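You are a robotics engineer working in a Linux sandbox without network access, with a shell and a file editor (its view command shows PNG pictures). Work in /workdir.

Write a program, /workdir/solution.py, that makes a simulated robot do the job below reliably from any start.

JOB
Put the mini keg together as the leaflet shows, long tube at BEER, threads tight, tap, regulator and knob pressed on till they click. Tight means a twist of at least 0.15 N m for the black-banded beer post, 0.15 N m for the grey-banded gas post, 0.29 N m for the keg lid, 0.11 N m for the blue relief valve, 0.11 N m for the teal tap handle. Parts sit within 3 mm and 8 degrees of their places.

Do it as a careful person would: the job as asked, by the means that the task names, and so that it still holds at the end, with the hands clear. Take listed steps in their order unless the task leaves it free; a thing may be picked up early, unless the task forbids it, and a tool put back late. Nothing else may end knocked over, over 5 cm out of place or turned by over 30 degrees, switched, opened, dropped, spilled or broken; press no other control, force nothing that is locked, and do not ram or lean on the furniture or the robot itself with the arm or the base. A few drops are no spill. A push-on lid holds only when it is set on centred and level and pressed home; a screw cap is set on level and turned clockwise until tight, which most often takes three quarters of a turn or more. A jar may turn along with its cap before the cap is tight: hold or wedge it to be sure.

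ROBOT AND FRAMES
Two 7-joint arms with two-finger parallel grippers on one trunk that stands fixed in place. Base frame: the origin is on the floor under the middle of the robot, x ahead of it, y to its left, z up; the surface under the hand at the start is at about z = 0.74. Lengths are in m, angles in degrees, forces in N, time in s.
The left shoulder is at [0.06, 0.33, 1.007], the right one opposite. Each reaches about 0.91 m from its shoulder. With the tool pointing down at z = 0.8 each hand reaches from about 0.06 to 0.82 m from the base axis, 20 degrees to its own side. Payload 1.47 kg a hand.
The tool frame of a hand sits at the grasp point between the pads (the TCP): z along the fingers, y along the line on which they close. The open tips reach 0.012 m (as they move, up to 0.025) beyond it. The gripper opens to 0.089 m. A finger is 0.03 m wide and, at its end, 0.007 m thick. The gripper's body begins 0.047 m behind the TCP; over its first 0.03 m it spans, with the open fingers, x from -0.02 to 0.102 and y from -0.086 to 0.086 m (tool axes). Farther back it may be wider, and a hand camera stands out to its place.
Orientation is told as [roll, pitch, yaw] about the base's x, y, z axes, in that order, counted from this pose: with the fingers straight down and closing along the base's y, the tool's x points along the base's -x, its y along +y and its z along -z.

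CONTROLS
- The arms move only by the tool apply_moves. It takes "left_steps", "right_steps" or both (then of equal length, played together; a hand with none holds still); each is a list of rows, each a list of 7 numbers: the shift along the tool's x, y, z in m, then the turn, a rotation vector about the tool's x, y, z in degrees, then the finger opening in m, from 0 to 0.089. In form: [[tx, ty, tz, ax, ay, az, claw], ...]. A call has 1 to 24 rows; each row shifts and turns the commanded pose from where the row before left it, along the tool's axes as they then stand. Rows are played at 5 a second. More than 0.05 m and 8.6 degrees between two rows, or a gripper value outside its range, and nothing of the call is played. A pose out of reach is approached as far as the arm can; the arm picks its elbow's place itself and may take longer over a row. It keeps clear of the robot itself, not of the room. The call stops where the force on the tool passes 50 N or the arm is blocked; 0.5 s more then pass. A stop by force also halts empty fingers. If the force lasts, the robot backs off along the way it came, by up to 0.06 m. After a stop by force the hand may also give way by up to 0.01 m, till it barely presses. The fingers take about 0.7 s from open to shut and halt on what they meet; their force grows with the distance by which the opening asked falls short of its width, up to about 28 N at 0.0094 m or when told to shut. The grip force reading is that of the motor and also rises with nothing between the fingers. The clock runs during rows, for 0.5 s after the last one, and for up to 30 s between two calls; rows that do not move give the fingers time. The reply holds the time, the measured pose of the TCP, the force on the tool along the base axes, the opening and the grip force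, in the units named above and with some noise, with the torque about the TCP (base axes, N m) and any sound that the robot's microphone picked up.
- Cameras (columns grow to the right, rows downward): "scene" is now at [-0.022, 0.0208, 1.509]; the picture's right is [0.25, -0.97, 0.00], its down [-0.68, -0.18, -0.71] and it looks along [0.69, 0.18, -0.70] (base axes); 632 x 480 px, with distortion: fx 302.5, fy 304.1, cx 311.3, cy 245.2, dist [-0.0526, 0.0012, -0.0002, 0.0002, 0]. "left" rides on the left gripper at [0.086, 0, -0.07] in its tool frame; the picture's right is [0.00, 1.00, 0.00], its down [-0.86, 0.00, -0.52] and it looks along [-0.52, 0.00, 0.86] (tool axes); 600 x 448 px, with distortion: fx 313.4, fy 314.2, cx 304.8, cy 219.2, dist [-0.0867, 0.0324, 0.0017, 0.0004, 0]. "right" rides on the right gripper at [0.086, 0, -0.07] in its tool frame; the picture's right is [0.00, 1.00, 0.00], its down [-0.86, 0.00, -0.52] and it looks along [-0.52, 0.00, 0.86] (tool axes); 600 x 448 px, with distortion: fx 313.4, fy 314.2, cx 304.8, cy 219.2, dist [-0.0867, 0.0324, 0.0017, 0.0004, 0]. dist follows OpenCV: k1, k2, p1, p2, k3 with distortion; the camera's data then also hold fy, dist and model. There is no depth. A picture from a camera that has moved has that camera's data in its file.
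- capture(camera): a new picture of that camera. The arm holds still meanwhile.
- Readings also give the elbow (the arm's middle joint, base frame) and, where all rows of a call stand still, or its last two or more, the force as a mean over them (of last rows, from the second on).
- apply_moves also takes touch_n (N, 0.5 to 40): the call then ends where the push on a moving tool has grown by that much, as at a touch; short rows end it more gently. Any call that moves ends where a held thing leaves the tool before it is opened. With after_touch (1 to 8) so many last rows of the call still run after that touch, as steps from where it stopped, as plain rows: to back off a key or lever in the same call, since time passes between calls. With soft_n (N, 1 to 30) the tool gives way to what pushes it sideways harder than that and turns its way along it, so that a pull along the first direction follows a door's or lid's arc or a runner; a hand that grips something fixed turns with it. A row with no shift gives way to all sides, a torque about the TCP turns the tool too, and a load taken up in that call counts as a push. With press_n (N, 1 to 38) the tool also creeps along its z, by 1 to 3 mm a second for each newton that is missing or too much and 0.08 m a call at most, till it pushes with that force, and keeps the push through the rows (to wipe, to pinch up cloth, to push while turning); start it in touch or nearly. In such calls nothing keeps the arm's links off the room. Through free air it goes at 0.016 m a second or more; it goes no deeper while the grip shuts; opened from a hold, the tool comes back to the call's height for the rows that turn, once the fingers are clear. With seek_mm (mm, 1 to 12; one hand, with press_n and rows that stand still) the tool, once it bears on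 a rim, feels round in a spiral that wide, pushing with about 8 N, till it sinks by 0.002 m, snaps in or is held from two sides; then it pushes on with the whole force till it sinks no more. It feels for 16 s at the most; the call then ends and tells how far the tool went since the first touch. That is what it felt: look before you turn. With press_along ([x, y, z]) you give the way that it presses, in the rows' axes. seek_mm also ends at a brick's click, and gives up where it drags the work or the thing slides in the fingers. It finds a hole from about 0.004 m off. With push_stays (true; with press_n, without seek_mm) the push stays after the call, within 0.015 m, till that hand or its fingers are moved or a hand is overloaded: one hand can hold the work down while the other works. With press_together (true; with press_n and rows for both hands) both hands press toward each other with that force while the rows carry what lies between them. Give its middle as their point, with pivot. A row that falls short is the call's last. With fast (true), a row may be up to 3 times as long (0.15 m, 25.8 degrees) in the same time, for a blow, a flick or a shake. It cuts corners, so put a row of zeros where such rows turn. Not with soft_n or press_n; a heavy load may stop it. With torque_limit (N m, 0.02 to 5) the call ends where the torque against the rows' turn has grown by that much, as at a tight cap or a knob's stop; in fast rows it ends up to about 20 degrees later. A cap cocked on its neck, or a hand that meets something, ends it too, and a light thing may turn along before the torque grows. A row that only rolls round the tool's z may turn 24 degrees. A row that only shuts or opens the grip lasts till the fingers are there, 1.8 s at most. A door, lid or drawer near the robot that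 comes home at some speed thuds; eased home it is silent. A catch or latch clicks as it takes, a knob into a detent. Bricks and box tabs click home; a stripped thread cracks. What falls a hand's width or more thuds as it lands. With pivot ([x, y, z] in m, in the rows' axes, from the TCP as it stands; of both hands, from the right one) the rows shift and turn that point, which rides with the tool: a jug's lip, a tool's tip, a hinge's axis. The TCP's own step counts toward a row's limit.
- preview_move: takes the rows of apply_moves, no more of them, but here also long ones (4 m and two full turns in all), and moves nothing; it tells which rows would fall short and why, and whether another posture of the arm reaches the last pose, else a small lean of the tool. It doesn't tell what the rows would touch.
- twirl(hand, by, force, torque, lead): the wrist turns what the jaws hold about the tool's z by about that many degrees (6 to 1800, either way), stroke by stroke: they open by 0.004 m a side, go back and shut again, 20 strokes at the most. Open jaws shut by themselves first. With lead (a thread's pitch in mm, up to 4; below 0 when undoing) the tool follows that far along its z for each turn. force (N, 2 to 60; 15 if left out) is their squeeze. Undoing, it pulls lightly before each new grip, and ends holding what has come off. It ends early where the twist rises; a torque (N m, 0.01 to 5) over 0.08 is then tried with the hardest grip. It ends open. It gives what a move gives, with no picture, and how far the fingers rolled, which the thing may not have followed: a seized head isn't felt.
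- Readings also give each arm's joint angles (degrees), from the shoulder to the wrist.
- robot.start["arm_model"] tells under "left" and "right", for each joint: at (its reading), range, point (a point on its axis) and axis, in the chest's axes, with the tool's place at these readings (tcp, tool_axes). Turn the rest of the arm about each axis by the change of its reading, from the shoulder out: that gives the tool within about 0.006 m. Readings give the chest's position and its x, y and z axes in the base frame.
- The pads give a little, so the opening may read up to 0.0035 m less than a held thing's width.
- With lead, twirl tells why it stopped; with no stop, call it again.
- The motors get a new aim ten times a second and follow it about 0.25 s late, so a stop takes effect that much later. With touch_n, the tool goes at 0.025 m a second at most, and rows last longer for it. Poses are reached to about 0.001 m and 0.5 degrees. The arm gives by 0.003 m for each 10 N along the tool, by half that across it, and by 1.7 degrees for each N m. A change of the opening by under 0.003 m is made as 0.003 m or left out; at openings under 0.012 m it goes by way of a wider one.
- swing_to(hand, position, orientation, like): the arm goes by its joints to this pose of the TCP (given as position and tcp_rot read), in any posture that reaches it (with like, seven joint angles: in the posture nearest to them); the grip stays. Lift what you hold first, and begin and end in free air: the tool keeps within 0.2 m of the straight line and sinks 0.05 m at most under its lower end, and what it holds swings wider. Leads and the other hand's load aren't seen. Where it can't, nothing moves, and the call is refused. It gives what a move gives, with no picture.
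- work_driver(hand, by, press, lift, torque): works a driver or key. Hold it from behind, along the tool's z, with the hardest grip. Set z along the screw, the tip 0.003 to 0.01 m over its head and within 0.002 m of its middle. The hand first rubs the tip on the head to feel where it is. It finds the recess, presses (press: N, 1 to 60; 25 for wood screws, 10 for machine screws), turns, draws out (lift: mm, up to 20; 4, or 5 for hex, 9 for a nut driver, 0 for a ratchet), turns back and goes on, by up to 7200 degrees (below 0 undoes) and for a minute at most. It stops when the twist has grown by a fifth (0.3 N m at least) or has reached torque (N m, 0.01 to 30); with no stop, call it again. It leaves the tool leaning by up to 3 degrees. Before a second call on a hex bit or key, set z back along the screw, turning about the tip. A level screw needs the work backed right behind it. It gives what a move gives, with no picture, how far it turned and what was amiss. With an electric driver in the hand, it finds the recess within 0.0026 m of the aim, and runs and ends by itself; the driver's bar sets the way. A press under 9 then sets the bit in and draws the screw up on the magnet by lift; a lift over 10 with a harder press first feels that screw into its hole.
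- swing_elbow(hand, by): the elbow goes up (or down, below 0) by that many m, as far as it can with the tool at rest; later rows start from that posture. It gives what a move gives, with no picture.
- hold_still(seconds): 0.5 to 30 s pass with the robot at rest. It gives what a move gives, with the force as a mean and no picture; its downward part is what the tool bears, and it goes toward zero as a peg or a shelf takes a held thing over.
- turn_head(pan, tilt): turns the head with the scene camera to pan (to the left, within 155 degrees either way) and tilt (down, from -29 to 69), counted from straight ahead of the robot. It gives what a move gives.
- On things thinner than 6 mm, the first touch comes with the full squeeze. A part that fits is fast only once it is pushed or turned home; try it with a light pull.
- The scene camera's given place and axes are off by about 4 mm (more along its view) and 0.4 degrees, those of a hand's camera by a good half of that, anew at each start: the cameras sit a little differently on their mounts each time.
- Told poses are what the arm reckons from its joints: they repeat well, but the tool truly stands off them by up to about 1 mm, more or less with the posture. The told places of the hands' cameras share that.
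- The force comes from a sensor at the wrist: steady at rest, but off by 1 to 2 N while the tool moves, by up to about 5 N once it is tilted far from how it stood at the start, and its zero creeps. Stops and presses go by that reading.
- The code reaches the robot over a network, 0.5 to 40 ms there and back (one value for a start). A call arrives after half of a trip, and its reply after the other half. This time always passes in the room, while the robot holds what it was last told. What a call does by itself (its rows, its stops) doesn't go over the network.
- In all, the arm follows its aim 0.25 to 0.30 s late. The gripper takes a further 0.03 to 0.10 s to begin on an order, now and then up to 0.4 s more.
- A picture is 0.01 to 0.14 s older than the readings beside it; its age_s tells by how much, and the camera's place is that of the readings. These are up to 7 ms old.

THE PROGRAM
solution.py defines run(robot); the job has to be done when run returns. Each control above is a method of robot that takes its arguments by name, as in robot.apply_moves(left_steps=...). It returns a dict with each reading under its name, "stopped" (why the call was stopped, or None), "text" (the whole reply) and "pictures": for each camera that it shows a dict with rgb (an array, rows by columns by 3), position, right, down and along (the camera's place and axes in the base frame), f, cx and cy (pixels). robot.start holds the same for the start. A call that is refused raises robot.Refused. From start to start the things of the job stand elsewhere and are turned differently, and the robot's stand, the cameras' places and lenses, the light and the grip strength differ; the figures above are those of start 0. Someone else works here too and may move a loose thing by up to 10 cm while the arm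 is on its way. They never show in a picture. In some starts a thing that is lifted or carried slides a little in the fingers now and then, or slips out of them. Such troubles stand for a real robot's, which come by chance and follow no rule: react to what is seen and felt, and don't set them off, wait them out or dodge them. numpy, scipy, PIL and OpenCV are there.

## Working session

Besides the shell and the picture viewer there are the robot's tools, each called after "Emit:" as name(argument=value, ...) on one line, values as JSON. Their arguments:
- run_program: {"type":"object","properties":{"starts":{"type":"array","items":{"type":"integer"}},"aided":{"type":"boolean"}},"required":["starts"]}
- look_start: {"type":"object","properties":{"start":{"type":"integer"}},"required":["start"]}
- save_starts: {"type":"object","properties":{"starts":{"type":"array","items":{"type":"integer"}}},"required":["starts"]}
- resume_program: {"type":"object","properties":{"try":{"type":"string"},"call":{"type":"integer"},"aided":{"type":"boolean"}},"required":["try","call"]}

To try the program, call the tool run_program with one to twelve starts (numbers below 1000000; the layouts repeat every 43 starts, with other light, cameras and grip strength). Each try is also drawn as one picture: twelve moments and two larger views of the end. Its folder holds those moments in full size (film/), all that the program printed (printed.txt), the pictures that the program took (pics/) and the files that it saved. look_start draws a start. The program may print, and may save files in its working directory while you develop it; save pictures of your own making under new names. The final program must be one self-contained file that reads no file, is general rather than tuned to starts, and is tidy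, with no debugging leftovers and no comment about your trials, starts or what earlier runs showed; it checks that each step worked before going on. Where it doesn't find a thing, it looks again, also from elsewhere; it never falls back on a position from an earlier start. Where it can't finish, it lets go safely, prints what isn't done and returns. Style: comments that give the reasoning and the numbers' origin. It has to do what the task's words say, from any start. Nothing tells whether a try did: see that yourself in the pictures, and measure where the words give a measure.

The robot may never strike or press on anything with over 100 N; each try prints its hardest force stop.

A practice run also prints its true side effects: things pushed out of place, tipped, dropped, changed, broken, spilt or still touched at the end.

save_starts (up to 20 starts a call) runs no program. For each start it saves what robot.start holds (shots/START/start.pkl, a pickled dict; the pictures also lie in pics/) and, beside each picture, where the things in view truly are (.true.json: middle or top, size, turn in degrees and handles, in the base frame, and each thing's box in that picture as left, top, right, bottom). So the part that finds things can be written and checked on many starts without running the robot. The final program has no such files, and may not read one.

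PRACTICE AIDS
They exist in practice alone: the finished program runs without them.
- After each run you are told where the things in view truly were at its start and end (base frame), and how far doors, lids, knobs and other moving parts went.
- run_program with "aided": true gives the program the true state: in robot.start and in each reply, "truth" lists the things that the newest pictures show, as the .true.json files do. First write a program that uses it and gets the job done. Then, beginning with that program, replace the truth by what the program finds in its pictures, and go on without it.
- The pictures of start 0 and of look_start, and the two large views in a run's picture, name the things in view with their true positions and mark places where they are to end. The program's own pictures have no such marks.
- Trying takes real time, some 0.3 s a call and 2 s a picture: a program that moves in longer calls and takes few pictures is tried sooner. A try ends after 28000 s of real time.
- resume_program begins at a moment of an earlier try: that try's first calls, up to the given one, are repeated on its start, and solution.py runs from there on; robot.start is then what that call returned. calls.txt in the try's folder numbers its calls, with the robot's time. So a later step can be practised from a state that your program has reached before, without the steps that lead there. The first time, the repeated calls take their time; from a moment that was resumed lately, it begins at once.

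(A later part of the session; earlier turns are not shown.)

```bash
cd /workdir; cat src/a_head.py src/b1_shape.py src/b2_steps.py src/b3_hand.py
```

```text
"""Assembles the mini keg in the leaflet's order with two arms and their hand cameras.

Every part is a turned solid. It is found by matching its outline and paint in pictures, taken with a
grip that is planned round the other things, looked at again over its place, set down by touch, and
then screwed tight or pressed home. Lengths are in m, angles in degrees. The sizes of the keg and its
parts were measured on the kit; those of the robot come from its description.
"""
from collections import namedtuple
from functools import cached_property, lru_cache

import cv2
import numpy as np
from scipy.optimize import least_squares, linear_sum_assignment
from scipy.spatial.transform import Rotation

MM = 0.001
UP = np.array([0.0, 0.0, 1.0])
TABLE = 0.74


class Mishap(Exception):
    """A step did not go as planned; it is tried again after a new look."""


def wrap(angle):
    return (angle + 180.0) % 360.0 - 180.0


def unit(v):
    return v / np.maximum(np.linalg.norm(v, axis=-1, keepdims=True), 1e-12)


def level(azimuth):
    """Horizontal unit vector(s) at an azimuth."""
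    a = np.radians(azimuth)
    return np.stack([np.cos(a), np.sin(a), 0 * a], -1)


def bearing(v):
    return np.degrees(np.arctan2(v[..., 1], v[..., 0]))


def at_height(point, z):
    return np.array([point[0], point[1], z])


def apart(a, b):
    """Horizontal distance."""
    return np.linalg.norm(a[..., :2] - b[..., :2], axis=-1)


def mesh(*lines):
    return np.stack(np.meshgrid(*lines, indexing="ij"), -1).reshape(-1, len(lines))


def around(span, step):
    return np.arange(-round(span / step), round(span / step) + 1) * step


def square_grid(span, step):
    """Horizontal offsets."""
    return mesh(around(span, step), around(span, step), [0.0])


# ---------------------------------------------------------------------------------------------- shapes

PAINTS = ["steel", "dark", "grey", "pale", "band", "white", "red", "blue", "teal", "yellow"]


class Shape:
    """A turned solid. Bands are (top, radius below, radius above, paint) in mm from the foot up;
    bores are the radii of the openings in its foot and its top."""

    def __init__(self, bands, bores=(0, 0), ring=False):
        lows = [0] + [band[0] for band in bands[:-1]]
        self.bands = [(z * MM, top * MM, r0 * MM, r1 * MM, paint) for z, (top, r0, r1, paint) in zip(lows, bands)]
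        self.bores = [r * MM for r in bores]
        self.ring = ring
        self.height = self.bands[-1][1]
        self.radius = max(max(band[2:4]) for band in self.bands)
        self.templates = {}

    def radius_at(self, z):
        heights = [h for band in self.bands for h in (band[0], band[1] - 1e-6)]
        return np.interp(z, heights, [r for band in self.bands for r in band[2:4]], left=0, right=0)

    def foot_height(self, lean):
        """How high its foot is over the surface that it rests on, leaning that far from upright."""
        sine, cosine = abs(np.sin(np.radians(lean))), np.cos(np.radians(lean))
        return max(max(r0 * sine - z0 * cosine, r1 * sine - z1 * cosine) for z0, z1, r0, r1, _ in self.bands)

    def skin(self, foot, axis):
        """Rings of points over the surface."""
        first = unit(np.cross(axis, level(90.0) if abs(axis[2]) > 0.5 else UP))
        ring = level(np.arange(0, 360, 30.0)) @ [first, np.cross(axis, first), axis]
        return foot + np.vstack([ring * max(r0, r1) + axis * z for z0, z1, r0, r1, _ in self.bands
                                 for z in np.linspace(z0, z1, 2 + int((z1 - z0) / 0.03))])

    def in_sight(self, points, eye):
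        """Marches from each point toward the eye and tells whether the solid is out of the way."""
        rays = points[:, None] + unit(eye - points)[:, None] * np.geomspace(0.7 * MM, 0.15, 24)[:, None]
        return (np.hypot(rays[..., 0], rays[..., 1]) > self.radius_at(rays[..., 2]) - 0.1 * MM).all(1)

    def outline(self, eye, spacing):
        """Points and tangents on the contours and rims seen from an eye in the shape's xz plane."""
        points, tangents = [], []

        def facing(z, r, slope, cosine):
            return eye[0] * cosine - r - slope * (eye[2] - z) > 0

        def rim(z, r, slopes=None):
            count = max(8, int(2 * np.pi * r / spacing))
            out = level((np.arange(count) + 0.5) * 360 / count)
            if slopes:  # a smooth joint shows only where the surface turns away there
                out = out[facing(z, r, slopes[0], out[:, 0]) != facing(z, r, slopes[1], out[:, 0])]
            points.append(out * r + UP * z)
            tangents.append(np.cross(UP, out) * 2 * np.pi * r / count)

        below = None
        for z0, z1, r0, r1, paint in self.bands:
            slope, count = (r1 - r0) / (z1 - z0), min(14, max(1, round((z1 - z0) / spacing)))
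            z = z0 + (np.arange(count) + 0.5) * (z1 - z0) / count
            cosine = (r0 + slope * (eye[2] - z0)) / max(eye[0], 1e-6)
            for side in (-1, 1) if abs(cosine) < 1 else ():
                out = level(side * np.degrees(np.arccos(cosine)))
                points.append(np.outer(r0 + slope * (z - z0), out) + np.outer(z, UP))
                tangents.append(np.tile((out * slope + UP) * (z1 - z0) / count, (count, 1)))
            step = below is not None and abs(below[0] - r0) > 0.4 * MM
            rim(z0, r0, (below[1], slope) if below and not step and below[2] == paint else None)
            if step:
                rim(z0, below[0])
            below = (r1, slope, paint)
        rim(self.height, below[0])
        for z, r in zip((0, self.height), self.bores):
            if r:
                rim(z, r)
        points, tangents = np.vstack(points), np.vstack(tangents)
        seen = self.in_sight(points, eye)
        return points[seen], tangents[seen]

    def patches(self, eye, count):
        """Points spread evenly over what the eye sees of the surface, with normals and paints."""
        rings = []  # height, radius, normal's radial and axial part, area, paint
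        inner = self.bores[0]
        rings += [] if self.ring or not inner else [(0, inner / 2, 0, -1, inner ** 2, "dark")]
        below = "dark"
        for z0, z1, r0, r1, paint in self.bands + [(self.height, self.height, self.bores[1], 0, None)]:
            for share in (0.3, 0.7):
                r = inner + share * (r0 - inner)
                rings.append((z0, r, 0, np.sign(inner - r0), r * abs(r0 - inner), paint if r0 > inner else below))
                if paint:
                    r = r0 + share * (r1 - r0)
                    rings.append((z0 + share * (z1 - z0), r, 1, (r0 - r1) / (z1 - z0), r * (z1 - z0), paint))
            inner, below = r1, paint
        if self.bores[1] and not self.ring:
            rings.append((self.height, self.bores[1] / 2, 0, 1, self.bores[1] ** 2, "dark"))
        out = level(np.arange(7.5, 360, 15.0))
        points = np.vstack([out * r + UP * z for z, r, *_ in rings])
        normals = np.vstack([(out * radial + UP * axial) * area for _, _, radial, axial, area, _ in rings])
        paints = np.repeat([PAINTS.index(ring[5] or "dark") for ring in rings], len(out))
        shown = np.maximum((normals * unit(eye - points)).sum(1), 0) * self.in_sight(points, eye)
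        picks = np.searchsorted(np.cumsum(shown), (np.arange(count) + 0.5) / count * shown.sum())
        return points[picks], unit(normals[picks]), paints[picks]

    def template(self, angle, distance, fine):
        """Outline and patches for an eye at this angle (degrees) off the axis and this distance from the middle."""
        key = (angle, distance, fine)
        if key not in self.templates:
            eye = UP * self.height / 2 + distance * np.array([np.sin(np.radians(angle)), 0, np.cos(np.radians(angle))])
            spacing = max(self.radius / 3, 3 * MM) / (2.5 if fine else 1)
            self.templates[key] = self.outline(eye, spacing) + self.patches(eye, 48 if fine else 20)
        return self.templates[key]


def tube_shape(length):
    return Shape([(length - 5, 3.8, 3.8, "steel"), (length, 7, 7, "steel")], (2.6, 2.6))


POST = Shape([(18, 12.9, 12.9, "steel"), (25, 10.8, 10.8, "band"), (37, 9.7, 9.7, "steel"), (40, 9.7, 8, "steel")], (7, 3))
SHAPES = {
    "long tube": tube_shape(145),
    "short tube": tube_shape(39),
    "poppet": Shape([(8, 2.3, 2.3, "white"), (17, 6.4, 6.4, "steel"), (19, 6.2, 6.2, "white"), (25, 6.2, 3, "white")]),
    "gas post": POST,
    "beer post": POST,
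    "gasket": Shape([(6, 29, 29, "red")], (24, 24), ring=True),
    "lid": Shape([(18, 29, 29, "steel")], (23, 4.2)),
    "valve": Shape([(6, 3.5, 3.5, "yellow"), (18, 10.5, 10.5, "blue"), (21, 10.5, 8, "blue")]),
    "tap": Shape([(14, 15.8, 15.8, "dark"), (31, 13.5, 13.5, "dark"), (50.8, 10.5, 10.5, "steel"),
                  (52.5, 10.5, 8.7, "steel"), (64, 3.7, 3.7, "steel")], (10, 0)),
    "regulator": Shape([(14, 15.9, 15.9, "grey"), (31.4, 13.4, 13.4, "grey"), (50, 13.7, 13.7, "steel"),
                        (52.3, 13.7, 12.3, "steel"), (63.5, 4, 4, "yellow")], (10, 0)),
    "handle": Shape([(10, 10.5, 10.5, "teal"), (45, 10.5, 13, "teal"), (51.5, 13, 12.3, "teal"), (55, 12.3, 7.5, "teal")],
                    (4.5, 0)),
    "knob": Shape([(10, 14, 14, "yellow"), (15, 14, 12.5, "yellow")], (3.7, 0)),
}
PORT = Shape([(12, 8, 8, "steel")], (0, 4.3))
NECK = Shape([(16, 23, 23, "steel")], (0, 19.7))
BARREL = Shape([(168, 102, 102, "steel")], (0, 97))
FLANGE = Shape([(12, 8, 8, "steel"), (17, 7, 7, "steel")], (0, 2.6))  # a port with its tube in
# What sticks out sideways: its shape, how far from the axis it begins and at what height.
NOSES = {"tap": (Shape([(36, 4.2, 4.2, "steel")]), 11 * MM, 42 * MM),
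         "regulator": (Shape([(11, 11, 11, "steel")]), 14 * MM, 41 * MM)}


# ---------------------------------------------------------------------------------------------- the job

DECK = 0.9  # the keg's top plate
STAND = 0.768  # top of the block that holds the long tube and the poppets
# Places across the keg, to the left of its neck as seen from the front, where the labels are.
BEER, MIDDLE, GAS = -0.068, 0.0, 0.068

# Heights of a part's foot: where it meets what takes it, where it comes to rest when set on, and where it ends.
# A thread has its pitch and the twist that the job asks for.
Step = namedtuple("Step", "kind site entry rest home fixing pitch twist", defaults=(None, 0, 0))
STEPS = [
    Step("long tube", BEER, 0.912, 0.772, 0.772),
    Step("short tube", GAS, 0.912, 0.878, 0.878),
    Step("poppet", BEER, 0.917, 0.909, 0.909),
    Step("poppet", GAS, 0.917, 0.909, 0.909),
    Step("gas post", GAS, 0.934, 0.9045, 0.900, "screw", 1.5 * MM, 0.15),
    Step("beer post", BEER, 0.934, 0.9045, 0.900, "screw", 1.5 * MM, 0.15),
    Step("gasket", MIDDLE, 0.916, 0.915, 0.900),
    Step("lid", MIDDLE, 0.916, 0.913, 0.906, "screw", 3 * MM, 0.29),
    Step("valve", MIDDLE, 0.924, 0.922, 0.918, "screw", 1.1 * MM, 0.11),
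    Step("tap", BEER, 0.940, 0.928, 0.927, "snap"),
    Step("regulator", GAS, 0.940, 0.928, 0.927, "snap"),
    Step("handle", BEER, 0.991, 0.9855, 0.979, "screw", 3 * MM, 0.11),
    Step("knob", GAS, 0.991, 0.980, 0.979, "snap"),
]

# How each part is taken, in mm: its width between the pads, and how high over its foot the fingers'
# lowest corner stays. That is as low as the place on the keg allows: the posts' fingers pass over the
# keg's rim, and the tubes hang by their flanges. The gasket is taken by its wall, so it stays round.
GRIPS = {"long tube": (14, 137), "short tube": (14, 31), "poppet": (12, 10), "gas post": (25, 10.5),
         "beer post": (25, 10.5), "gasket": (9.5, 2.5), "lid": (58, 5), "valve": (21, 7.5), "tap": (27, 18),
         "regulator": (28, 18), "handle": (26, 26), "knob": (28, 3)}
PINS = {"tap": (8, 53.5), "regulator": (7, 53.5)}
# A part that has fallen over: how far it then leans from upright, which follows from its outline, and its
# grip. The fingers have to clear the table as it lies and as it stands; the regulator is taken across its gauge.
LYING = {"long tube": (89, 14, 121), "short tube": (85, 14, 15), "poppet": (90, 12.5, -2), "gas post": (93, 25, 1.5),
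         "beer post": (93, 25, 1.5), "valve": (92, 21, 1.5), "tap": (98, 31.6, 1),
         "regulator": (93.5, 38.7, 15), "handle": (87, 25, 12), "knob": (90, 28, 1.5)}
# The leans that a part can end up with after a fall; one with a spout or gauge can lie on either side.
FALLEN = {**{kind: [lean] for kind, (lean, *_) in LYING.items()}, "gasket": [], "lid": [180], "knob": [90, 180],
          "tap": [98, -98], "regulator": [93.5, -93.5]}
TOPPLERS = ("long tube", "short tube", "poppet")  # too slender to be stood up on the table
IN_STAND = {"long tube": 0.748, "poppet": 0.760}  # height of the foot
WALL = 24.2 * MM  # from the gasket's middle to the middle between two flat pads on its wall


def resting(kind, places, lean):
    """Feet, axes and noses of a part at rest. A place is the point of the surface under its middle and a heading;
    the part leans toward that heading, and its spout or gauge points to the left, down to the table if it lies."""
    shape, sine, cosine = SHAPES[kind], np.sin(np.radians(lean)), np.cos(np.radians(lean))
    ahead, left = level(places[..., 3]), level(places[..., 3] + 90)
    feet = places[..., :3] - ahead * sine * shape.height / 2 + UP * shape.foot_height(lean)
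    return feet, ahead * sine + UP * cosine, unit(left - 0.14 * abs(sine) * UP) if kind in NOSES else None


class Piece:
    """A part and how it stands: its foot, its axis toward the top, and which way its spout or gauge points."""

    def __init__(self, kind, foot, axis=UP, nose=None):
        self.kind, self.shape = kind, SHAPES[kind]
        self.foot, self.axis, self.nose = foot, axis, nose
        self.score = 1.0  # how well it was seen

    @classmethod
    def at(cls, kind, place, lean):
        return cls(kind, *resting(kind, place, lean))

    @property
    def middle(self):
        return self.foot + self.axis * self.shape.height / 2

    @property
    def upright(self):
        return self.axis[2] > 0.5

    @property
    def lying(self):
        return abs(self.axis[2]) <= 0.5

    @property
    def heading(self):
        return bearing(self.axis) if self.nose is None else bearing(self.nose) - 90

    @property
    def lean(self):
        return np.degrees(np.arctan2(self.axis @ level(self.heading), self.axis[2]))

    @property
    def place(self):
        return np.array([*self.middle[:2], self.foot[2] - self.shape.foot_height(self.lean), self.heading])

    def moved(self, turn, shift):
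        return Piece(self.kind, turn @ self.foot + shift, turn @ self.axis, None if self.nose is None else turn @ self.nose)

    def solids(self):
        """The turned solids that it is made of, each as shape, foot and axis."""
        yield self.shape, self.foot, self.axis
        if self.nose is not None:
            shape, out, height = NOSES[self.kind]
            yield shape, self.foot + self.axis * height + self.nose * out, self.nose

    def points(self):
        return np.vstack([shape.skin(foot, axis) for shape, foot, axis in self.solids()])

    def columns(self):
        """What it takes up, as columns from the table: the ends of a line, a radius round it, a top."""
        for shape, foot, axis in self.solids():
            top = foot + axis * shape.height
            yield [*foot[:2], *top[:2], shape.radius, max(foot[2], top[2]) + shape.radius * np.hypot(*axis[:2])]


# ---------------------------------------------------------------------------------------------- the hand
# A pose is x, y, z of the TCP, the heading of the side that bears the camera, and the tilt of the
# fingers from straight down toward that heading. So the fingers always close along a level line.

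CAMERA = np.array([0.086, 0.0, -0.07])
CAMERA_AXES = np.array([[0, 1, 0], [-0.856, 0, -0.517], [-0.517, 0, 0.856]]).T  # right, down, along
SHUT_TIP = np.array([0.015, 0.0, 0.0224])  # the middle of the shut fingers' front edge, as the camera sees it
REACH = 0.638  # of the 0.648 that upper arm and forearm span
WRIST = 163  # how far the last joint may be planned to turn
TILTS = (-35.5, 65.5)  # beyond these the camera or the box on the back comes lower than the finger tips


def tool_axes(heading, tilt):
    ahead, angle = level(heading), np.radians(tilt)[..., None]
    x, z = np.cos(angle) * ahead + np.sin(angle) * UP, np.sin(angle) * ahead - np.cos(angle) * UP
    return np.stack([x, np.cross(z, x), z], -1)


def axes_of(poses):
    return tool_axes(poses[..., 3], poses[..., 4])


def shifted(poses, shift):
    return poses + np.append(shift, [0, 0])


def tip_depth(gap):
    """How far the finger tips reach beyond the TCP: they ride on 55 mm links, 12 mm beyond it when open."""
    return np.sqrt(0.055 ** 2 - (gap / 2 - 0.009) ** 2) - 0.030


def finger_boxes(gap):
    """The fingers as boxes (low corner, high corner) in the tool frame, measured from the pad's face and tip."""
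    boxes = []
    for half, inner, outer, back, front in ((15, 0, 7, 10, 0), (15, 0, 11, 38, 10), (14, 1, 22, 48, 38),
                                            (14, 3, 36, 59, 48), (10, 3, 49, 85, 59)):
        box = np.array([[-half, inner, -back], [half, outer, -front]]) * MM + [0, gap / 2, tip_depth(gap)]
        boxes += [box, np.sort(box * [1, -1, 1], axis=0)]
    return boxes


# The gripper's body in two steps, the box on its back, the camera and its bracket, the round wrist as a cross.
BODY_BOXES = np.array([[[-23, -53, -85], [23, 53, -46]], [[-30, -50, -180], [30, 50, -85]],
                       [[-55, -16, -118], [-30, 16, -80]], [[76, -14, -97], [110, 14, -64]],
                       [[40, -6, -120], [76, 6, -96]], [[-39, -16, -290], [39, 16, -130]],
                       [[-28, -30, -290], [28, 30, -180]]]) * MM


def corners(box):
    return mesh(*box.T)


@lru_cache(None)
def hand_points(gap):
    """Points over the hand's surface, closer together than a part is wide where it can meet one."""
    points = []
    for box in finger_boxes(gap) + list(BODY_BOXES):
        spacing = 0.016 if box[1, 2] > -0.07 else 0.028
        grid = mesh(*[np.linspace(low, high, 2 + int((high - low) / spacing)) for low, high in box.T])
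        points.append(grid[((grid == box[0]) | (grid == box[1])).any(1)])
    return np.vstack(points)


def clearance(points, columns):
    """For each set of points, the least distance to the columns; below 0 inside one."""
    least = np.full(len(points), 0.1)
    x, y, z = np.moveaxis(points.astype(np.float32), -1, 0)
    lowest = z.min(1)
    for x0, y0, x1, y1, radius, top in columns:
        near = np.flatnonzero(lowest < top + 0.04)
        dx, dy, run_x, run_y = x[near] - x0, y[near] - y0, x1 - x0, y1 - y0
        share = np.clip((dx * run_x + dy * run_y) / (run_x ** 2 + run_y ** 2 + 1e-9), 0, 1)
        beside, above = np.hypot(dx - share * run_x, dy - share * run_y) - radius, z[near] - top
        distance = np.hypot(beside.clip(0), above.clip(0)) + np.maximum(beside, above).clip(None, 0)
        least[near] = np.minimum(least[near], distance.min(1))
    return least


class Hold:
    """A part in the frame of a hand that takes it with this tilt. The part leans toward
    the hand's heading, and its spout or gauge is turned from that heading."""

    def __init__(self, kind, tilt, grip=None, turn=None, lean=0.0):
        shape, (self.width, self.lowest) = SHAPES[kind], np.multiply(grip or GRIPS[kind], MM)
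        # Open, the pads leave 7 mm to each side. From the rise on, the tips are over the part and its foot shows.
        self.opening = self.width + 0.014
        self.rise = max(0.035, shape.height - self.lowest + 0.015)
        up, back = tool_axes(0.0, tilt).T @ UP, tool_axes(0.0, tilt + lean).T
        axis, nose = back @ UP, None if turn is None else back @ level(turn)
        if abs(axis @ up) > 0.5:
            # A tilted pad takes the part near its lower corner, 4 mm from its edge at the least.
            aside = -np.clip(0.024 * np.tan(np.radians(tilt)), -0.011, 0.011)
            height = self.lowest + (0.015 - abs(aside)) * abs(up[0]) - shape.foot_height(lean)
            foot = np.array([aside, WALL if self.width < 0.02 and shape.ring else 0, tip_depth(self.width)]) - up * height
        else:
            tips = mesh([-0.015, 0.015], [0], [tip_depth(self.width)])
            offset = (shape.radius_at(self.lowest + 0.02) - self.width / 2) * nose[1] if kind == "regulator" else 0
            foot = np.linalg.solve([axis, up, [0, 1, 0]], [(tips @ axis).min() - self.lowest,
                                                           (tips @ up).min() - shape.radius / 6 + shape.foot_height(lean), offset])
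        self.piece = Piece(kind, foot, axis, nose)

    @property
    def tilt(self):
        """The hand's tilt at which the part is upright."""
        return np.degrees(np.arctan2(self.piece.axis[0], -self.piece.axis[2]))

    def heading(self, nose):
        """The hand's heading at which the upright part's nose points that way."""
        return bearing(nose) - bearing(tool_axes(0.0, self.tilt) @ self.piece.nose)

    def poses(self, feet, headings, leans=0.0):
        """The hand's poses that put the part on these feet."""
        tilts = wrap(np.full(len(headings), self.tilt) - leans)
        return np.column_stack([feet - tool_axes(headings, tilts) @ self.piece.foot, headings, tilts])

    def choices(self, piece):
        """All poses of the hand in which the held part is where that one is."""
        if piece.lying:
            return self.poses(piece.foot, piece.heading + np.array([0, 180.0]), piece.lean * np.array([1, -1]))
        headings = np.arange(0, 360, 7.5) if self.piece.nose is None else np.array([self.heading(piece.nose)])
        return self.poses(piece.foot, headings, piece.lean)
```

```bash
cd /workdir; cat src/c_view.py src/d_fit.py
```

```text
# ---------------------------------------------------------------------------------------------- pictures

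WOOD = np.array([0.22, -0.5])


class View:
    """One picture, freed of its distortion, with maps of edge direction and of paint."""

    def __init__(self, picture, mount=np.zeros(6), hand=None, cast=np.zeros(2)):
        self.hand = hand  # position and axes of the tool that bears the camera
        self.cast = cast  # the tint of bare metal, as this camera sees it in this light
        self.focal = np.array([picture["f"], picture.get("fy", picture["f"])])
        self.centre = np.array([picture["cx"], picture["cy"]])
        # A hand camera's told place is up to 3 mm at odds with the told TCP, by which the arm is steered.
        position, axes = (hand[0] + hand[1] @ CAMERA, hand[1] @ CAMERA_AXES) if hand else (
            np.array(picture["position"], float), np.column_stack([picture["right"], picture["down"], picture["along"]]))
        left, _, right = np.linalg.svd(axes)
        self.told = position, left @ right
        self.remount(mount)
        lens = np.array([[self.focal[0], 0, self.centre[0]], [0, self.focal[1], self.centre[1]], [0, 0, 1]])
        size = picture["rgb"].shape[1::-1]
        maps = cv2.initUndistortRectifyMap(lens, np.array(picture.get("dist", np.zeros(5))), None, lens, size, cv2.CV_32F)
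        self.rgb = cv2.remap(picture["rgb"], *maps, cv2.INTER_CUBIC, borderMode=cv2.BORDER_REPLICATE).astype(np.float32)
        self.open = np.ones(self.rgb.shape[:2], np.float32)
        self.edges = {False: self.edge_map(1.0), True: self.edge_map(0.0)}
        logs = np.log(cv2.GaussianBlur(self.rgb, (0, 0), 0.7).clip(0) + 4)
        self.light, self.tint = logs.max(2), logs[..., ::2] - logs[..., 1:2]  # red and blue over green

    def remount(self, mount):
        """Applies the mount's error: a shift and a turn in the camera's own axes."""
        position, axes = self.told
        self.position = position + axes @ mount[:3]
        self.axes = axes @ Rotation.from_rotvec(mount[3:]).as_matrix()

    def edge_map(self, blur):
        """Edge direction as a doubled-angle vector whose length saturates with the relative contrast."""
        smooth = cv2.GaussianBlur(self.rgb, (0, 0), 0.7)
        local = cv2.GaussianBlur(self.rgb.mean(2), (0, 0), 3)[..., None] + 12
        gx, gy = (cv2.Scharr(smooth, cv2.CV_32F, *d, scale=1 / 32) / local for d in ((1, 0), (0, 1)))
        tensor = np.dstack([(gx * gx - gy * gy).sum(2), 2 * (gx * gy).sum(2), (gx * gx + gy * gy).sum(2)])
        if blur:
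            tensor = cv2.GaussianBlur(tensor, (0, 0), blur)
        power = tensor[..., 2:] + 1e-9
        return tensor[..., :2] / (np.sqrt(power) * (np.sqrt(power) + 0.12) if not blur else power + 0.08 ** 2)

    @cached_property
    def paints(self):
        """How much each pixel looks like each of PAINTS. The wood's tint lies at about WOOD from that of
        bare metal, less where it shines; so its tint, like the light, is taken from the surroundings."""
        def surroundings(image, scale):
            small = cv2.resize(image * scale, None, fx=0.25, fy=0.25).clip(0, 255).astype(np.uint8)
            return cv2.resize(cv2.medianBlur(small, 25), image.shape[::-1]) / np.float32(scale)

        def ramp(value, low, high):
            return np.clip((value - low) / (high - low), 0, 1)

        light, (red, blue) = self.light - surroundings(self.light, 45), np.moveaxis(self.tint - self.cast, 2, 0).astype(np.float32)
        woody = (red * WOOD[0] + blue * WOOD[1]) / (WOOD @ WOOD)
        wood = np.maximum(surroundings(woody, 100), 0.6)
        plain = ramp(woody / wood, 0.7, 0.35) * ramp(blue, 0.55, 0.35) * ramp(abs(red), 0.3, 0.18)
        dark, pale = ramp(light, -0.45, -1.0), plain * ramp(light, -1.1, -0.7)
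        return np.stack([plain * ramp(light, -1.8, -1.3), dark, np.maximum(plain, ramp(light, -0.2, -0.6) * ramp(red, 0.35, 0.25)),
                         pale, np.maximum(pale, dark), plain * ramp(light, -0.2, 0.15),
                         ramp(red, 0.55, 0.75), ramp(blue, 0.3, 0.55) * ramp(red, -0.15, -0.4),
                         ramp(red, -0.3, -0.6) * ramp(abs(blue - 0.1), 0.45, 0.25),
                         ramp(woody - wood, 0.5, 1.2) * ramp(light, -0.25, 0.05) * ramp(red, 0.42, 0.3)]).astype(np.float32)

    def hide(self, points):
        """Leaves the outline of these points out of all matching."""
        cv2.fillConvexPoly(self.open, cv2.convexHull(self.project(points).clip(-5e3, 5e3).astype(np.int32)), 0)

    def project(self, points):
        local = (points - self.position) @ self.axes
        return local[..., :2] / np.maximum(local[..., 2:], 1e-3) * self.focal + self.centre

    def ray(self, pixels):
        flat = (pixels - self.centre) / self.focal
        return np.concatenate([flat, np.ones_like(flat[..., :1])], -1) @ self.axes.T

    @staticmethod
    def sample(image, pixels):
        return cv2.remap(image, pixels.astype(np.float32), None, cv2.INTER_LINEAR)

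    def frames(self, shape, feet, axes, fine):
        """Groups poses by the angle under which they are seen; yields their indices, frames and template."""
        sight = self.position - feet - axes * shape.height / 2
        distance = np.linalg.norm(sight, axis=1)
        along = (sight * axes).sum(1)
        toward = unit(sight - axes * along[:, None] + 1e-9)
        frames = np.stack([toward, np.cross(axes, toward), axes], 1)
        angle = np.degrees(np.arccos(np.clip(along / distance, -1, 1)))
        # A fine search is local, so one template serves it and the score has no jumps.
        angle = np.full(len(feet), np.round(np.median(angle) / 2) * 2) if fine else np.round(angle / 8) * 8
        reach = round(float(np.median(distance)), 2) if fine else 0.3
        for value in np.unique(angle):
            group = np.flatnonzero(angle == value)
            for chunk in np.array_split(group, len(group) // 4000 + 1):
                yield chunk, frames[chunk], shape.template(value, reach, fine)

    def follows(self, points, tangents, fine, hidden_too=False):
        """For each set of points on lines: how well the picture's edges follow them (-1 to 1), and the share in view."""
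        pixels = self.project(points)
        run = self.project(points + tangents) - pixels
        length = np.linalg.norm(run, axis=-1) + 1e-6
        shown = length if hidden_too else self.sample(self.open, pixels) * length
        edge = self.sample(self.edges[fine], pixels)
        agree = edge[..., 0] * (run[..., 1] ** 2 - run[..., 0] ** 2) - 2 * edge[..., 1] * run[..., 0] * run[..., 1]
        return (agree / length ** 2 * shown).sum(1) / (shown.sum(1) + 1e-6), shown.sum(1) / length.sum(1)

    def match(self, shape, feet, axes, fine=False):
        """The same for the outline of a shape in each of many poses."""
        fit, seen = np.zeros(len(feet)), np.zeros(len(feet))
        for index, frames, (points, tangents, *_) in self.frames(shape, feet, np.broadcast_to(axes, feet.shape), fine):
            fit[index], seen[index] = self.follows(feet[index, None] + points @ frames, tangents @ frames, fine)
        return fit, seen

    def colour(self, shape, feet, axes):
        """For each pose, the share of the surface that has the right paint. Polished steel mirrors
        the wood from its sides, so it counts only where it faces up."""
        share = np.zeros(len(feet))
        height, width = self.open.shape
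        for index, frames, (_, _, points, normals, paints) in self.frames(shape, feet, np.broadcast_to(axes, feet.shape), False):
            pixels = np.round(self.project(feet[index, None] + points @ frames)).astype(int)
            column, row = pixels[..., 0].clip(0, width - 1), pixels[..., 1].clip(0, height - 1)
            weight = np.where((paints == 0) & (frames[:, :, 2] @ normals.T < 0.7), 0, self.open[row, column])
            weight *= (column == pixels[..., 0]) & (row == pixels[..., 1])
            share[index] = (self.paints[paints, row, column] * weight).sum(1) / (weight.sum(1) + 0.3)
        return share


# ---------------------------------------------------------------------------------------------- finding things

def search(score, start, stages):
    """Grid searches, each round the best of the one before. A stage tells whether it uses the fine
    edges, then a span and a step for each parameter. Returns the best parameters and their score."""
    for fine, *ranges in stages:
        grid = start + mesh(*[around(*pair) for pair in ranges])
        values = score(grid, fine)
        start = grid[values.argmax()]
    return start, values.max()


def flat_stages(span, *still):
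    """Stages for a search in x and y down to 0.1 mm; a pixel is about 0.5 mm at close range."""
    return [(fine, (reach, step), (reach, step), *still)
            for fine, reach, step in ((False, span, 0.7 * MM), (True, 1.2 * MM, 0.3 * MM), (True, 0.3 * MM, 0.1 * MM))]


def locate(view, shape, foot, span, axis=UP):
    """The shape's place near that foot, at the same height, and how well it fits there."""
    def score(feet, fine):
        fit, seen = view.match(shape, feet, axis, fine)
        return fit * np.minimum(seen / 0.6, 1)
    return search(score, foot, flat_stages(span, (0, 1)))


def finger_tip(views):
    """The pixel at which the tip of the shut fingers shows, the same in all pictures of one hand."""
    points = SHUT_TIP + np.vstack([mesh([0], [-6.2, 6.2], np.arange(-13, 0, 2)), mesh([0], [-5.5, -4, -2.5, 2.5, 4, 5.5], [0])]) * MM
    tangents = np.array([[0, 0, 2]] * 14 + [[0, 2, 0]] * 6) * MM

    def score(shifts, fine):
        return sum(view.follows(view.hand[0] + (points + shifts[:, None]) @ view.hand[1].T, tangents @ view.hand[1].T, fine, True)[0]
                   for view in views)
    shift, _ = search(score, np.zeros(3), [(False, (0, 1), (0.007, 0.3 * MM), (0.011, 0.5 * MM)),
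                                           (True, (0, 1), (0.5 * MM, 0.05 * MM), (MM, 0.1 * MM))])
    return views[0].project(views[0].hand[0] + views[0].hand[1] @ (SHUT_TIP + shift))


class Keg:
    """Where the keg stands (x, y and the way its back faces) and what is on it so far."""

    def __init__(self):
        self.place = np.zeros(3)
        self.tops = {BEER: (PORT, DECK), MIDDLE: (NECK, DECK), GAS: (PORT, DECK)}  # shape and its foot's height

    def site(self, site, z, places=None):
        places = self.place if places is None else places
        return places * [1, 1, 0] + site * level(places[..., 2] + 90) + z * UP

    def columns(self):
        middle, back, left = self.site(MIDDLE, 0), level(self.place[2]), level(self.place[2] + 90)
        yield [*middle[:2], *middle[:2], 0.102, DECK]
        rim = middle + 0.0995 * level(np.arange(0, 361, 20.0))
        yield from ([*a[:2], *b[:2], 0.003, 0.908] for a, b in zip(rim, rim[1:]))
        yield [*(middle + 0.09 * back + 0.045 * left)[:2], *(middle + 0.09 * back - 0.045 * left)[:2], 0.014, 0.947]
        for site, (shape, z) in self.tops.items():
            yield [*self.site(site, 0)[:2], *self.site(site, 0)[:2], shape.radius, z + shape.height]

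    def hides(self, eye, points):
        """Whether the lines of sight to these points run through the barrel."""
        middle, sight = self.site(MIDDLE, 0), eye - points
        below_top = np.clip((DECK - points[:, 2]) / sight[:, 2], 0, 1)
        nearest = ((middle - points) * sight)[:, :2].sum(1) / ((sight[:, :2] ** 2).sum(1) + 1e-9)
        return (apart(points + sight * np.clip(nearest, 0, below_top)[:, None], middle) < 0.102) & (below_top > 0)

    def add(self, step):
        if step.kind != "gasket":
            self.tops[step.site] = (FLANGE, DECK) if "tube" in step.kind else (SHAPES[step.kind], step.home)

    def score(self, views, places, fine, features):
        total, weight = 0.0, 0.5
        for view in views:
            for site, (shape, z) in features:
                fit, seen = view.match(shape, self.site(site, z, places), UP, fine)
                total, weight = total + fit * seen, weight + seen
        return total / weight

    def spot(self, view):
        """Finds the barrel anywhere on the table in front of the robot, in the head's picture."""
        def score(feet, fine):
            fit, seen = view.match(BARREL, feet, UP, fine)
            return fit * seen
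        foot, fit = search(score, np.array([0.6, 0, TABLE]),
                           [(False, (0.27, 0.003), (0.4, 0.003), (0, 1)), (True, (0.003, MM), (0.003, MM), (0, 1))])
        self.place[:2] = foot[:2]
        return fit

    def fit(self, views, span, turn, features=None):
        """The place that suits what is on top of the keg best, within that span and turn, and its score."""
        return search(lambda places, fine: self.score(views, places, fine, features or self.tops.items()), self.place,
                      [(False, (span, 1.5 * MM), (span, 1.5 * MM), (turn, 1.5)),
                       (True, (1.2 * MM, 0.4 * MM), (1.2 * MM, 0.4 * MM), (min(turn, 1), 0.5))])

    def follow(self, view, changed):
        """Finds the keg again after it may have slid or turned: by its rim, then by what is on it at the
        sites that have not changed. Tells whether it was seen."""
        start, rim = self.place, [(MIDDLE, (BARREL, TABLE))]
        self.place, _ = self.fit([view], 0.045, 0, rim)
        self.place, fit = self.fit([view], 0.003, 30, rim + [top for top in self.tops.items() if top[0] != changed])
        if fit < 0.2:
            self.place = start
        return fit >= 0.2

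    def cast(self, views):
        """The tint of the bare plate before and behind the neck."""
        points = self.site(MIDDLE, DECK) + 0.05 * level(self.place[2] + np.append(around(45, 5), 180 + around(20, 5)))
        pixels = [view.project(points)[None] for view in views]
        return np.median(np.vstack([view.sample(view.tint, at)[view.sample(view.open, at) > 0.9] for view, at in zip(views, pixels)]), 0)

    def calibrate(self, views, tip):
        """Fits the keg's place together with the error of the camera's mount, which views from three
        sides and the pixel of the shut fingers' tip tell apart. The mount is off by some 3 mm and
        0.005 rad; the finger tip is good to half a pixel, the keg, through the arm's own errors, to one."""
        unknowns = np.append(np.zeros(6), self.place)
        for span in (0.009, 0.002):
            sightings = []
            for view in views:
                for site, (shape, z) in self.tops.items():
                    foot, fit = locate(view, shape, self.site(site, z), span)
                    if fit > 0.25:
                        sightings.append((view, site, z + shape.height, view.project(foot + UP * shape.height)))

            def misfit(x):
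                for view in views:
                    view.remount(x[:6])
                pixels = [view.project(self.site(site, z, x[6:])) - pixel for view, site, z, pixel in sightings]
                fingers = views[0].project(views[0].hand[0] + views[0].hand[1] @ SHUT_TIP) - tip
                return np.concatenate([np.ravel(pixels), fingers / 0.5, x[:3] / 0.003, x[3:6] / 0.005])

            if len(sightings) < 6:
                raise Mishap("the keg's openings were not seen")
            unknowns = least_squares(misfit, unknowns, x_scale=[MM] * 8 + [0.1], loss="soft_l1", f_scale=2).x
            misfit(unknowns)
            self.place = unknowns[6:]
        return unknowns[:6]


class Leaflet:
    """The leaflet, 0.42 wide, leans back by 30 degrees on a riser 0.1 high; parts can stand close to it.
    Its place is the middle of the riser's front edge and the way its back faces."""
    LINES = np.array([[[0, -0.22, 0.828], [0, 0.22, 0.828]], [[0.007, -0.21, 0.84], [0.007, 0.21, 0.84]],
                      [[0.007, -0.21, 0.84], [0.16, -0.21, 1.105]], [[0.007, 0.21, 0.84], [0.16, 0.21, 1.105]],
                      [[0.16, -0.21, 1.105], [0.16, 0.21, 1.105]]])

    def __init__(self):
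        self.place = np.array([2.0, 0, 0])

    def fit(self, views, start, span, turn):
        run = (self.LINES[:, 1] - self.LINES[:, 0]) / 20
        points = (self.LINES[:, :1] + run[:, None] * np.arange(0.5, 20)[:, None]).reshape(-1, 3)

        def score(places, fine):
            frames = np.stack([level(places[:, 2]), level(places[:, 2] + 90), 0 * places + UP], 1)
            world, tangents = (places * [1, 1, 0])[:, None] + points @ frames, np.repeat(run, 20, 0) @ frames
            fits = np.array([view.follows(world, tangents, fine) for view in views])
            return fits.prod(1).sum(0) / (fits[:, 1].sum(0) + 0.3)
        self.place, fit = search(score, start, [(False, (span, span / 16), (span, span / 16), (turn, turn / 8)),
                                                (True, (span / 16, span / 64), (span / 16, span / 64), (1, 0.5))])
        return fit

    def clearance(self, points):
        offset = points - self.place * [1, 1, 0]
        back, aside, z = offset @ level(self.place[2]), offset @ level(self.place[2] + 90), points[..., 2]
        face = np.maximum(np.maximum(-back, z - 1.105), (z - 0.84) * 0.5 - back * 0.866)
        return np.maximum(face, abs(aside) - 0.22).min(1)


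def likeness(views, keg, kind, feet, axes=UP, noses=None):
    """How much the pictures look as if that part stood there: edge fit times paint, averaged over the
    views that show the place. About 0.5 for the right part, under 0.25 for bare wood."""
    shape, axes = SHAPES[kind], np.broadcast_to(axes, feet.shape)

    def measure(view, near):
        fit, seen = view.match(shape, feet[near], axes[near])
        fit *= np.minimum(seen / 0.6, 1)
        fit *= view.colour(shape, feet[near], axes[near])
        if noses is None:
            return fit
        nose, out, height = NOSES[kind]
        roots = (feet + axes * height + noses * out)[near]
        more, shown = view.match(nose, roots, noses[near])
        return fit * (0.7 + 1.2 * more * shown * (0.3 + 0.7 * view.colour(nose, roots, noses[near])))
    return averaged(views, keg, feet + 0.8 * shape.height * axes, measure)


def averaged(views, keg, points, measure):
    """The mean of a measure over the views that show each point. The measure takes a view and the points' indices."""
    total, count = np.zeros(len(points)), np.full(len(points), 0.3)
    for view in views:
        pixels = view.project(points)
        near = np.flatnonzero(((pixels > 4) & (pixels < np.subtract(view.open.shape[::-1], 5))).all(1))
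        near = near[(view.open[tuple(pixels[near].T[::-1].astype(int))] > 0) & ~keg.hides(view.position, points[near])]
        if len(near):
            total[near] += measure(view, near)
            count[near] += 1
    return total / count


def occupied(views, keg, spots):
    """The spots over which, at the height of a lying part, most views show something else than wood."""
    points = spots + 0.009 * UP

    def painted(view, near):
        return cv2.dilate(view.paints.max(0), np.ones((5, 5)))[tuple(view.project(points[near]).T[::-1].astype(int))]
    return spots[averaged(views, keg, points, painted) > 0.5]


def sightings(views, keg, kind, spots, lean):
    """The likeliest places among the spots for a part that leans that far, each with its score."""
    shape = SHAPES[kind]
    headings = np.arange(0, 360, np.degrees(0.008 / shape.height)) if lean % 180 else [0]
    places = np.column_stack([np.repeat(spots, len(headings), 0), np.tile(headings, len(spots))])
    feet, axes, _ = resting(kind, places, lean)
    paint = averaged(views, keg, feet + 0.8 * shape.height * axes, lambda view, near: view.colour(shape, feet[near], axes[near]))
    places, found = places[paint > 0.25], []
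    if not len(places):
        return found
    scores = likeness(views, keg, kind, *resting(kind, places, lean)[:2])
    places = (places[np.argsort(-scores)[:400], None] + mesh([-MM, MM], [-MM, MM], [0], [0])).reshape(-1, 4)
    scores = likeness(views, keg, kind, *resting(kind, places, lean)[:2])
    while len(found) < 4 and scores.max() > 0.05:
        place = places[scores.argmax()]
        scores[(apart(places, place) < 0.015) & (abs(wrap(places[:, 3] - place[3])) < 90)] = 0
        found.append(refit(views, keg, Piece.at(kind, place, lean), 0.002))
    return found


def pallor(views, keg, post):
    """How much of a post's band looks pale. The grey one is as dark as the black one on its shaded side, but over
    all sides it gives 0.25 or more from afar and 0.65 from close by, where the black one stays under 0.2."""
    def measure(view, _):
        foot, _ = locate(view, POST, post.foot, 1.4 * MM, post.axis)
        _, frames, _ = next(view.frames(POST, foot[None], post.axis[None], True))
        band = np.vstack([0.011 * level(around(100, 10)) + z * UP for z in (0.021, 0.024)])
        return view.sample(view.paints[PAINTS.index("pale")], view.project(foot + band @ frames[0])[None]).mean()
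    return averaged(views, keg, post.middle[None], measure)[0]


def share_out(found, kinds):
    """Gives each kind one of the sighted things, so that the scores' sum is highest. Returns scores and parts."""
    things, scores, pieces = [], np.zeros((len(kinds), len(found))), {}
    for score, piece in sorted(found, key=lambda pair: -pair[0]):
        core = piece.foot + piece.axis * np.linspace(0, piece.shape.height, 9)[:, None]
        same = [index for index, other in enumerate(things) if clearance(core[None], other.columns())[0] < piece.shape.radius / 2]
        things += [] if same else [piece]
        thing = same[0] if same else len(things) - 1
        for row in np.flatnonzero(np.array(kinds) == piece.kind):
            if (row, thing) not in pieces:
                scores[row, thing], pieces[row, thing] = score, piece
    return [(scores[pair], pieces[pair]) for pair in zip(*linear_sum_assignment(-scores)) if pair in pieces]


def part_on(view, keg, step):
    """The part as it stands on its place, or None. It has to show in outline and paint, and better than what it covers."""
    below, height = keg.tops[step.site]
    shape, home = (FLANGE, DECK) if "tube" in step.kind else (SHAPES[step.kind], step.home)
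    offsets = mesh(around(1.5 * MM, 0.5 * MM), around(1.5 * MM, 0.5 * MM), np.arange(0, 0.012, MM))
    feet = keg.site(step.site, home) + offsets
    fits = view.match(shape, feet, UP, True)[0] - 10 * offsets[:, 2] - 30 * apart(offsets, np.zeros(3))
    foot = feet[fits.argmax()]
    covered = locate(view, below, keg.site(step.site, height), MM)[1] if below.radius < shape.radius + 1.5 * MM else 0
    keg.seen = (fits.max(), view.colour(shape, foot[None], UP)[0], covered)
    if fits.max() * view.colour(shape, foot[None], UP)[0] < 0.1 or fits.max() < covered:
        return None
    return Piece(step.kind, foot + (step.home - home) * UP)


def gasket_on(view, keg, step):
    """The gasket round the neck, or None. Where it hangs, its high side covers the neck's rim; it is then
    given as it would lie level on that rim, with its axis leaning away from that side."""
    out, red = level(np.arange(0, 360, 5.0)), view.paints[PAINTS.index("red")]
    flat, rim = (view.sample(red, view.project(keg.site(MIDDLE, z) + radius * out)[None])[0]
                 for radius, z in ((0.0265, step.home + 0.006), (0.021, step.entry)))
    keg.seen = (flat.mean(), rim.mean())
    if rim.mean() < 0.06:
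        return Piece(step.kind, keg.site(MIDDLE, step.home)) if flat.mean() > 0.5 else None
    high = unit(rim @ out)
    return Piece(step.kind, keg.site(MIDDLE, step.entry) - 0.004 * high, unit(UP - 0.4 * high))


def in_hand(view, hold):
    """The held part as the picture shows it, in the tool frame. The pads keep it in their middle, but it can
    slide down and tip a little between them, and the long tube, which hangs by its thin flange, can lean either way."""
    (position, axes), held = view.hand, hold.piece
    along, height = unit(np.cross(held.axis, [0, 1, 0])), hold.lowest + 0.005
    hangs = held.kind == "long tube"

    def posed(x):
        axis = Rotation.from_rotvec(np.outer(x[:, 2], [0, 1, 0]) + np.outer(x[:, 3], along), degrees=True).apply(held.axis)
        return held.foot + np.outer(x[:, 0], along) + np.outer(height - x[:, 1], held.axis) - axis * height, axis

    def score(x, fine):
        feet, axis = posed(x)
        feet = position + feet @ axes.T
        fit, seen = view.match(held.shape, feet, axis @ axes.T, fine)
        if hangs:  # a tube's end is little of its outline, but it alone tells the lean toward the camera
            out = level(np.linspace(-60, 60, 7)) @ [unit(along * along[0]), [0, 1, 0], [0, 0, 0]] @ axes.T
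            fit += 0.3 * view.follows(feet[:, None] + 3.8 * MM * out, np.cross(axes @ held.axis, out) * MM, fine)[0]
        return fit * np.minimum(seen / 0.6, 1) - 0.02 * ((x[:, :3] / [0.002, 0.003, 3]) ** 2).sum(1)
    coarse = [(0, 1), (7, 0.4), (7, 0.4)] if hangs else [(0.007, MM), (6, 1.5), (0, 1)]
    best, fit = search(score, np.zeros(4), [(False, (0.003, 0.5 * MM), *coarse),
                                            (True, (0.5 * MM, 0.125 * MM), *[(min(span, step), step / 3) for span, step in coarse])])
    feet, axis = posed(best[None])
    return Piece(held.kind, feet[0], axis[0], held.nose) if fit > 0.2 else held


def refit(views, keg, piece, span, turn=180):
    """Fits a part's place within that span and turn. Returns its score and the part."""
    def score(places, fine, nosed=True):
        feet, axes, noses = resting(piece.kind, places, piece.lean)
        return likeness(views, keg, piece.kind, feet, axes, noses if nosed else None)

    def stage(reach, step, *heading):
        return False, (reach, step), (reach, step), (0, 1), heading
    if piece.lying:
        place, fit = search(score, piece.place, [stage(span, MM, min(turn, 15), 3), stage(MM, 0.5 * MM, 2, 1)])
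    else:
        place, fit = search(lambda places, fine: score(places, fine, False), piece.place, [stage(span, 0.7 * MM, 0, 1)])
        if piece.nose is not None:
            place, fit = search(score, place, [stage(MM, MM, turn, 4), stage(0, 1, 3, 1)])
    return fit, Piece.at(piece.kind, place, piece.lean)
```

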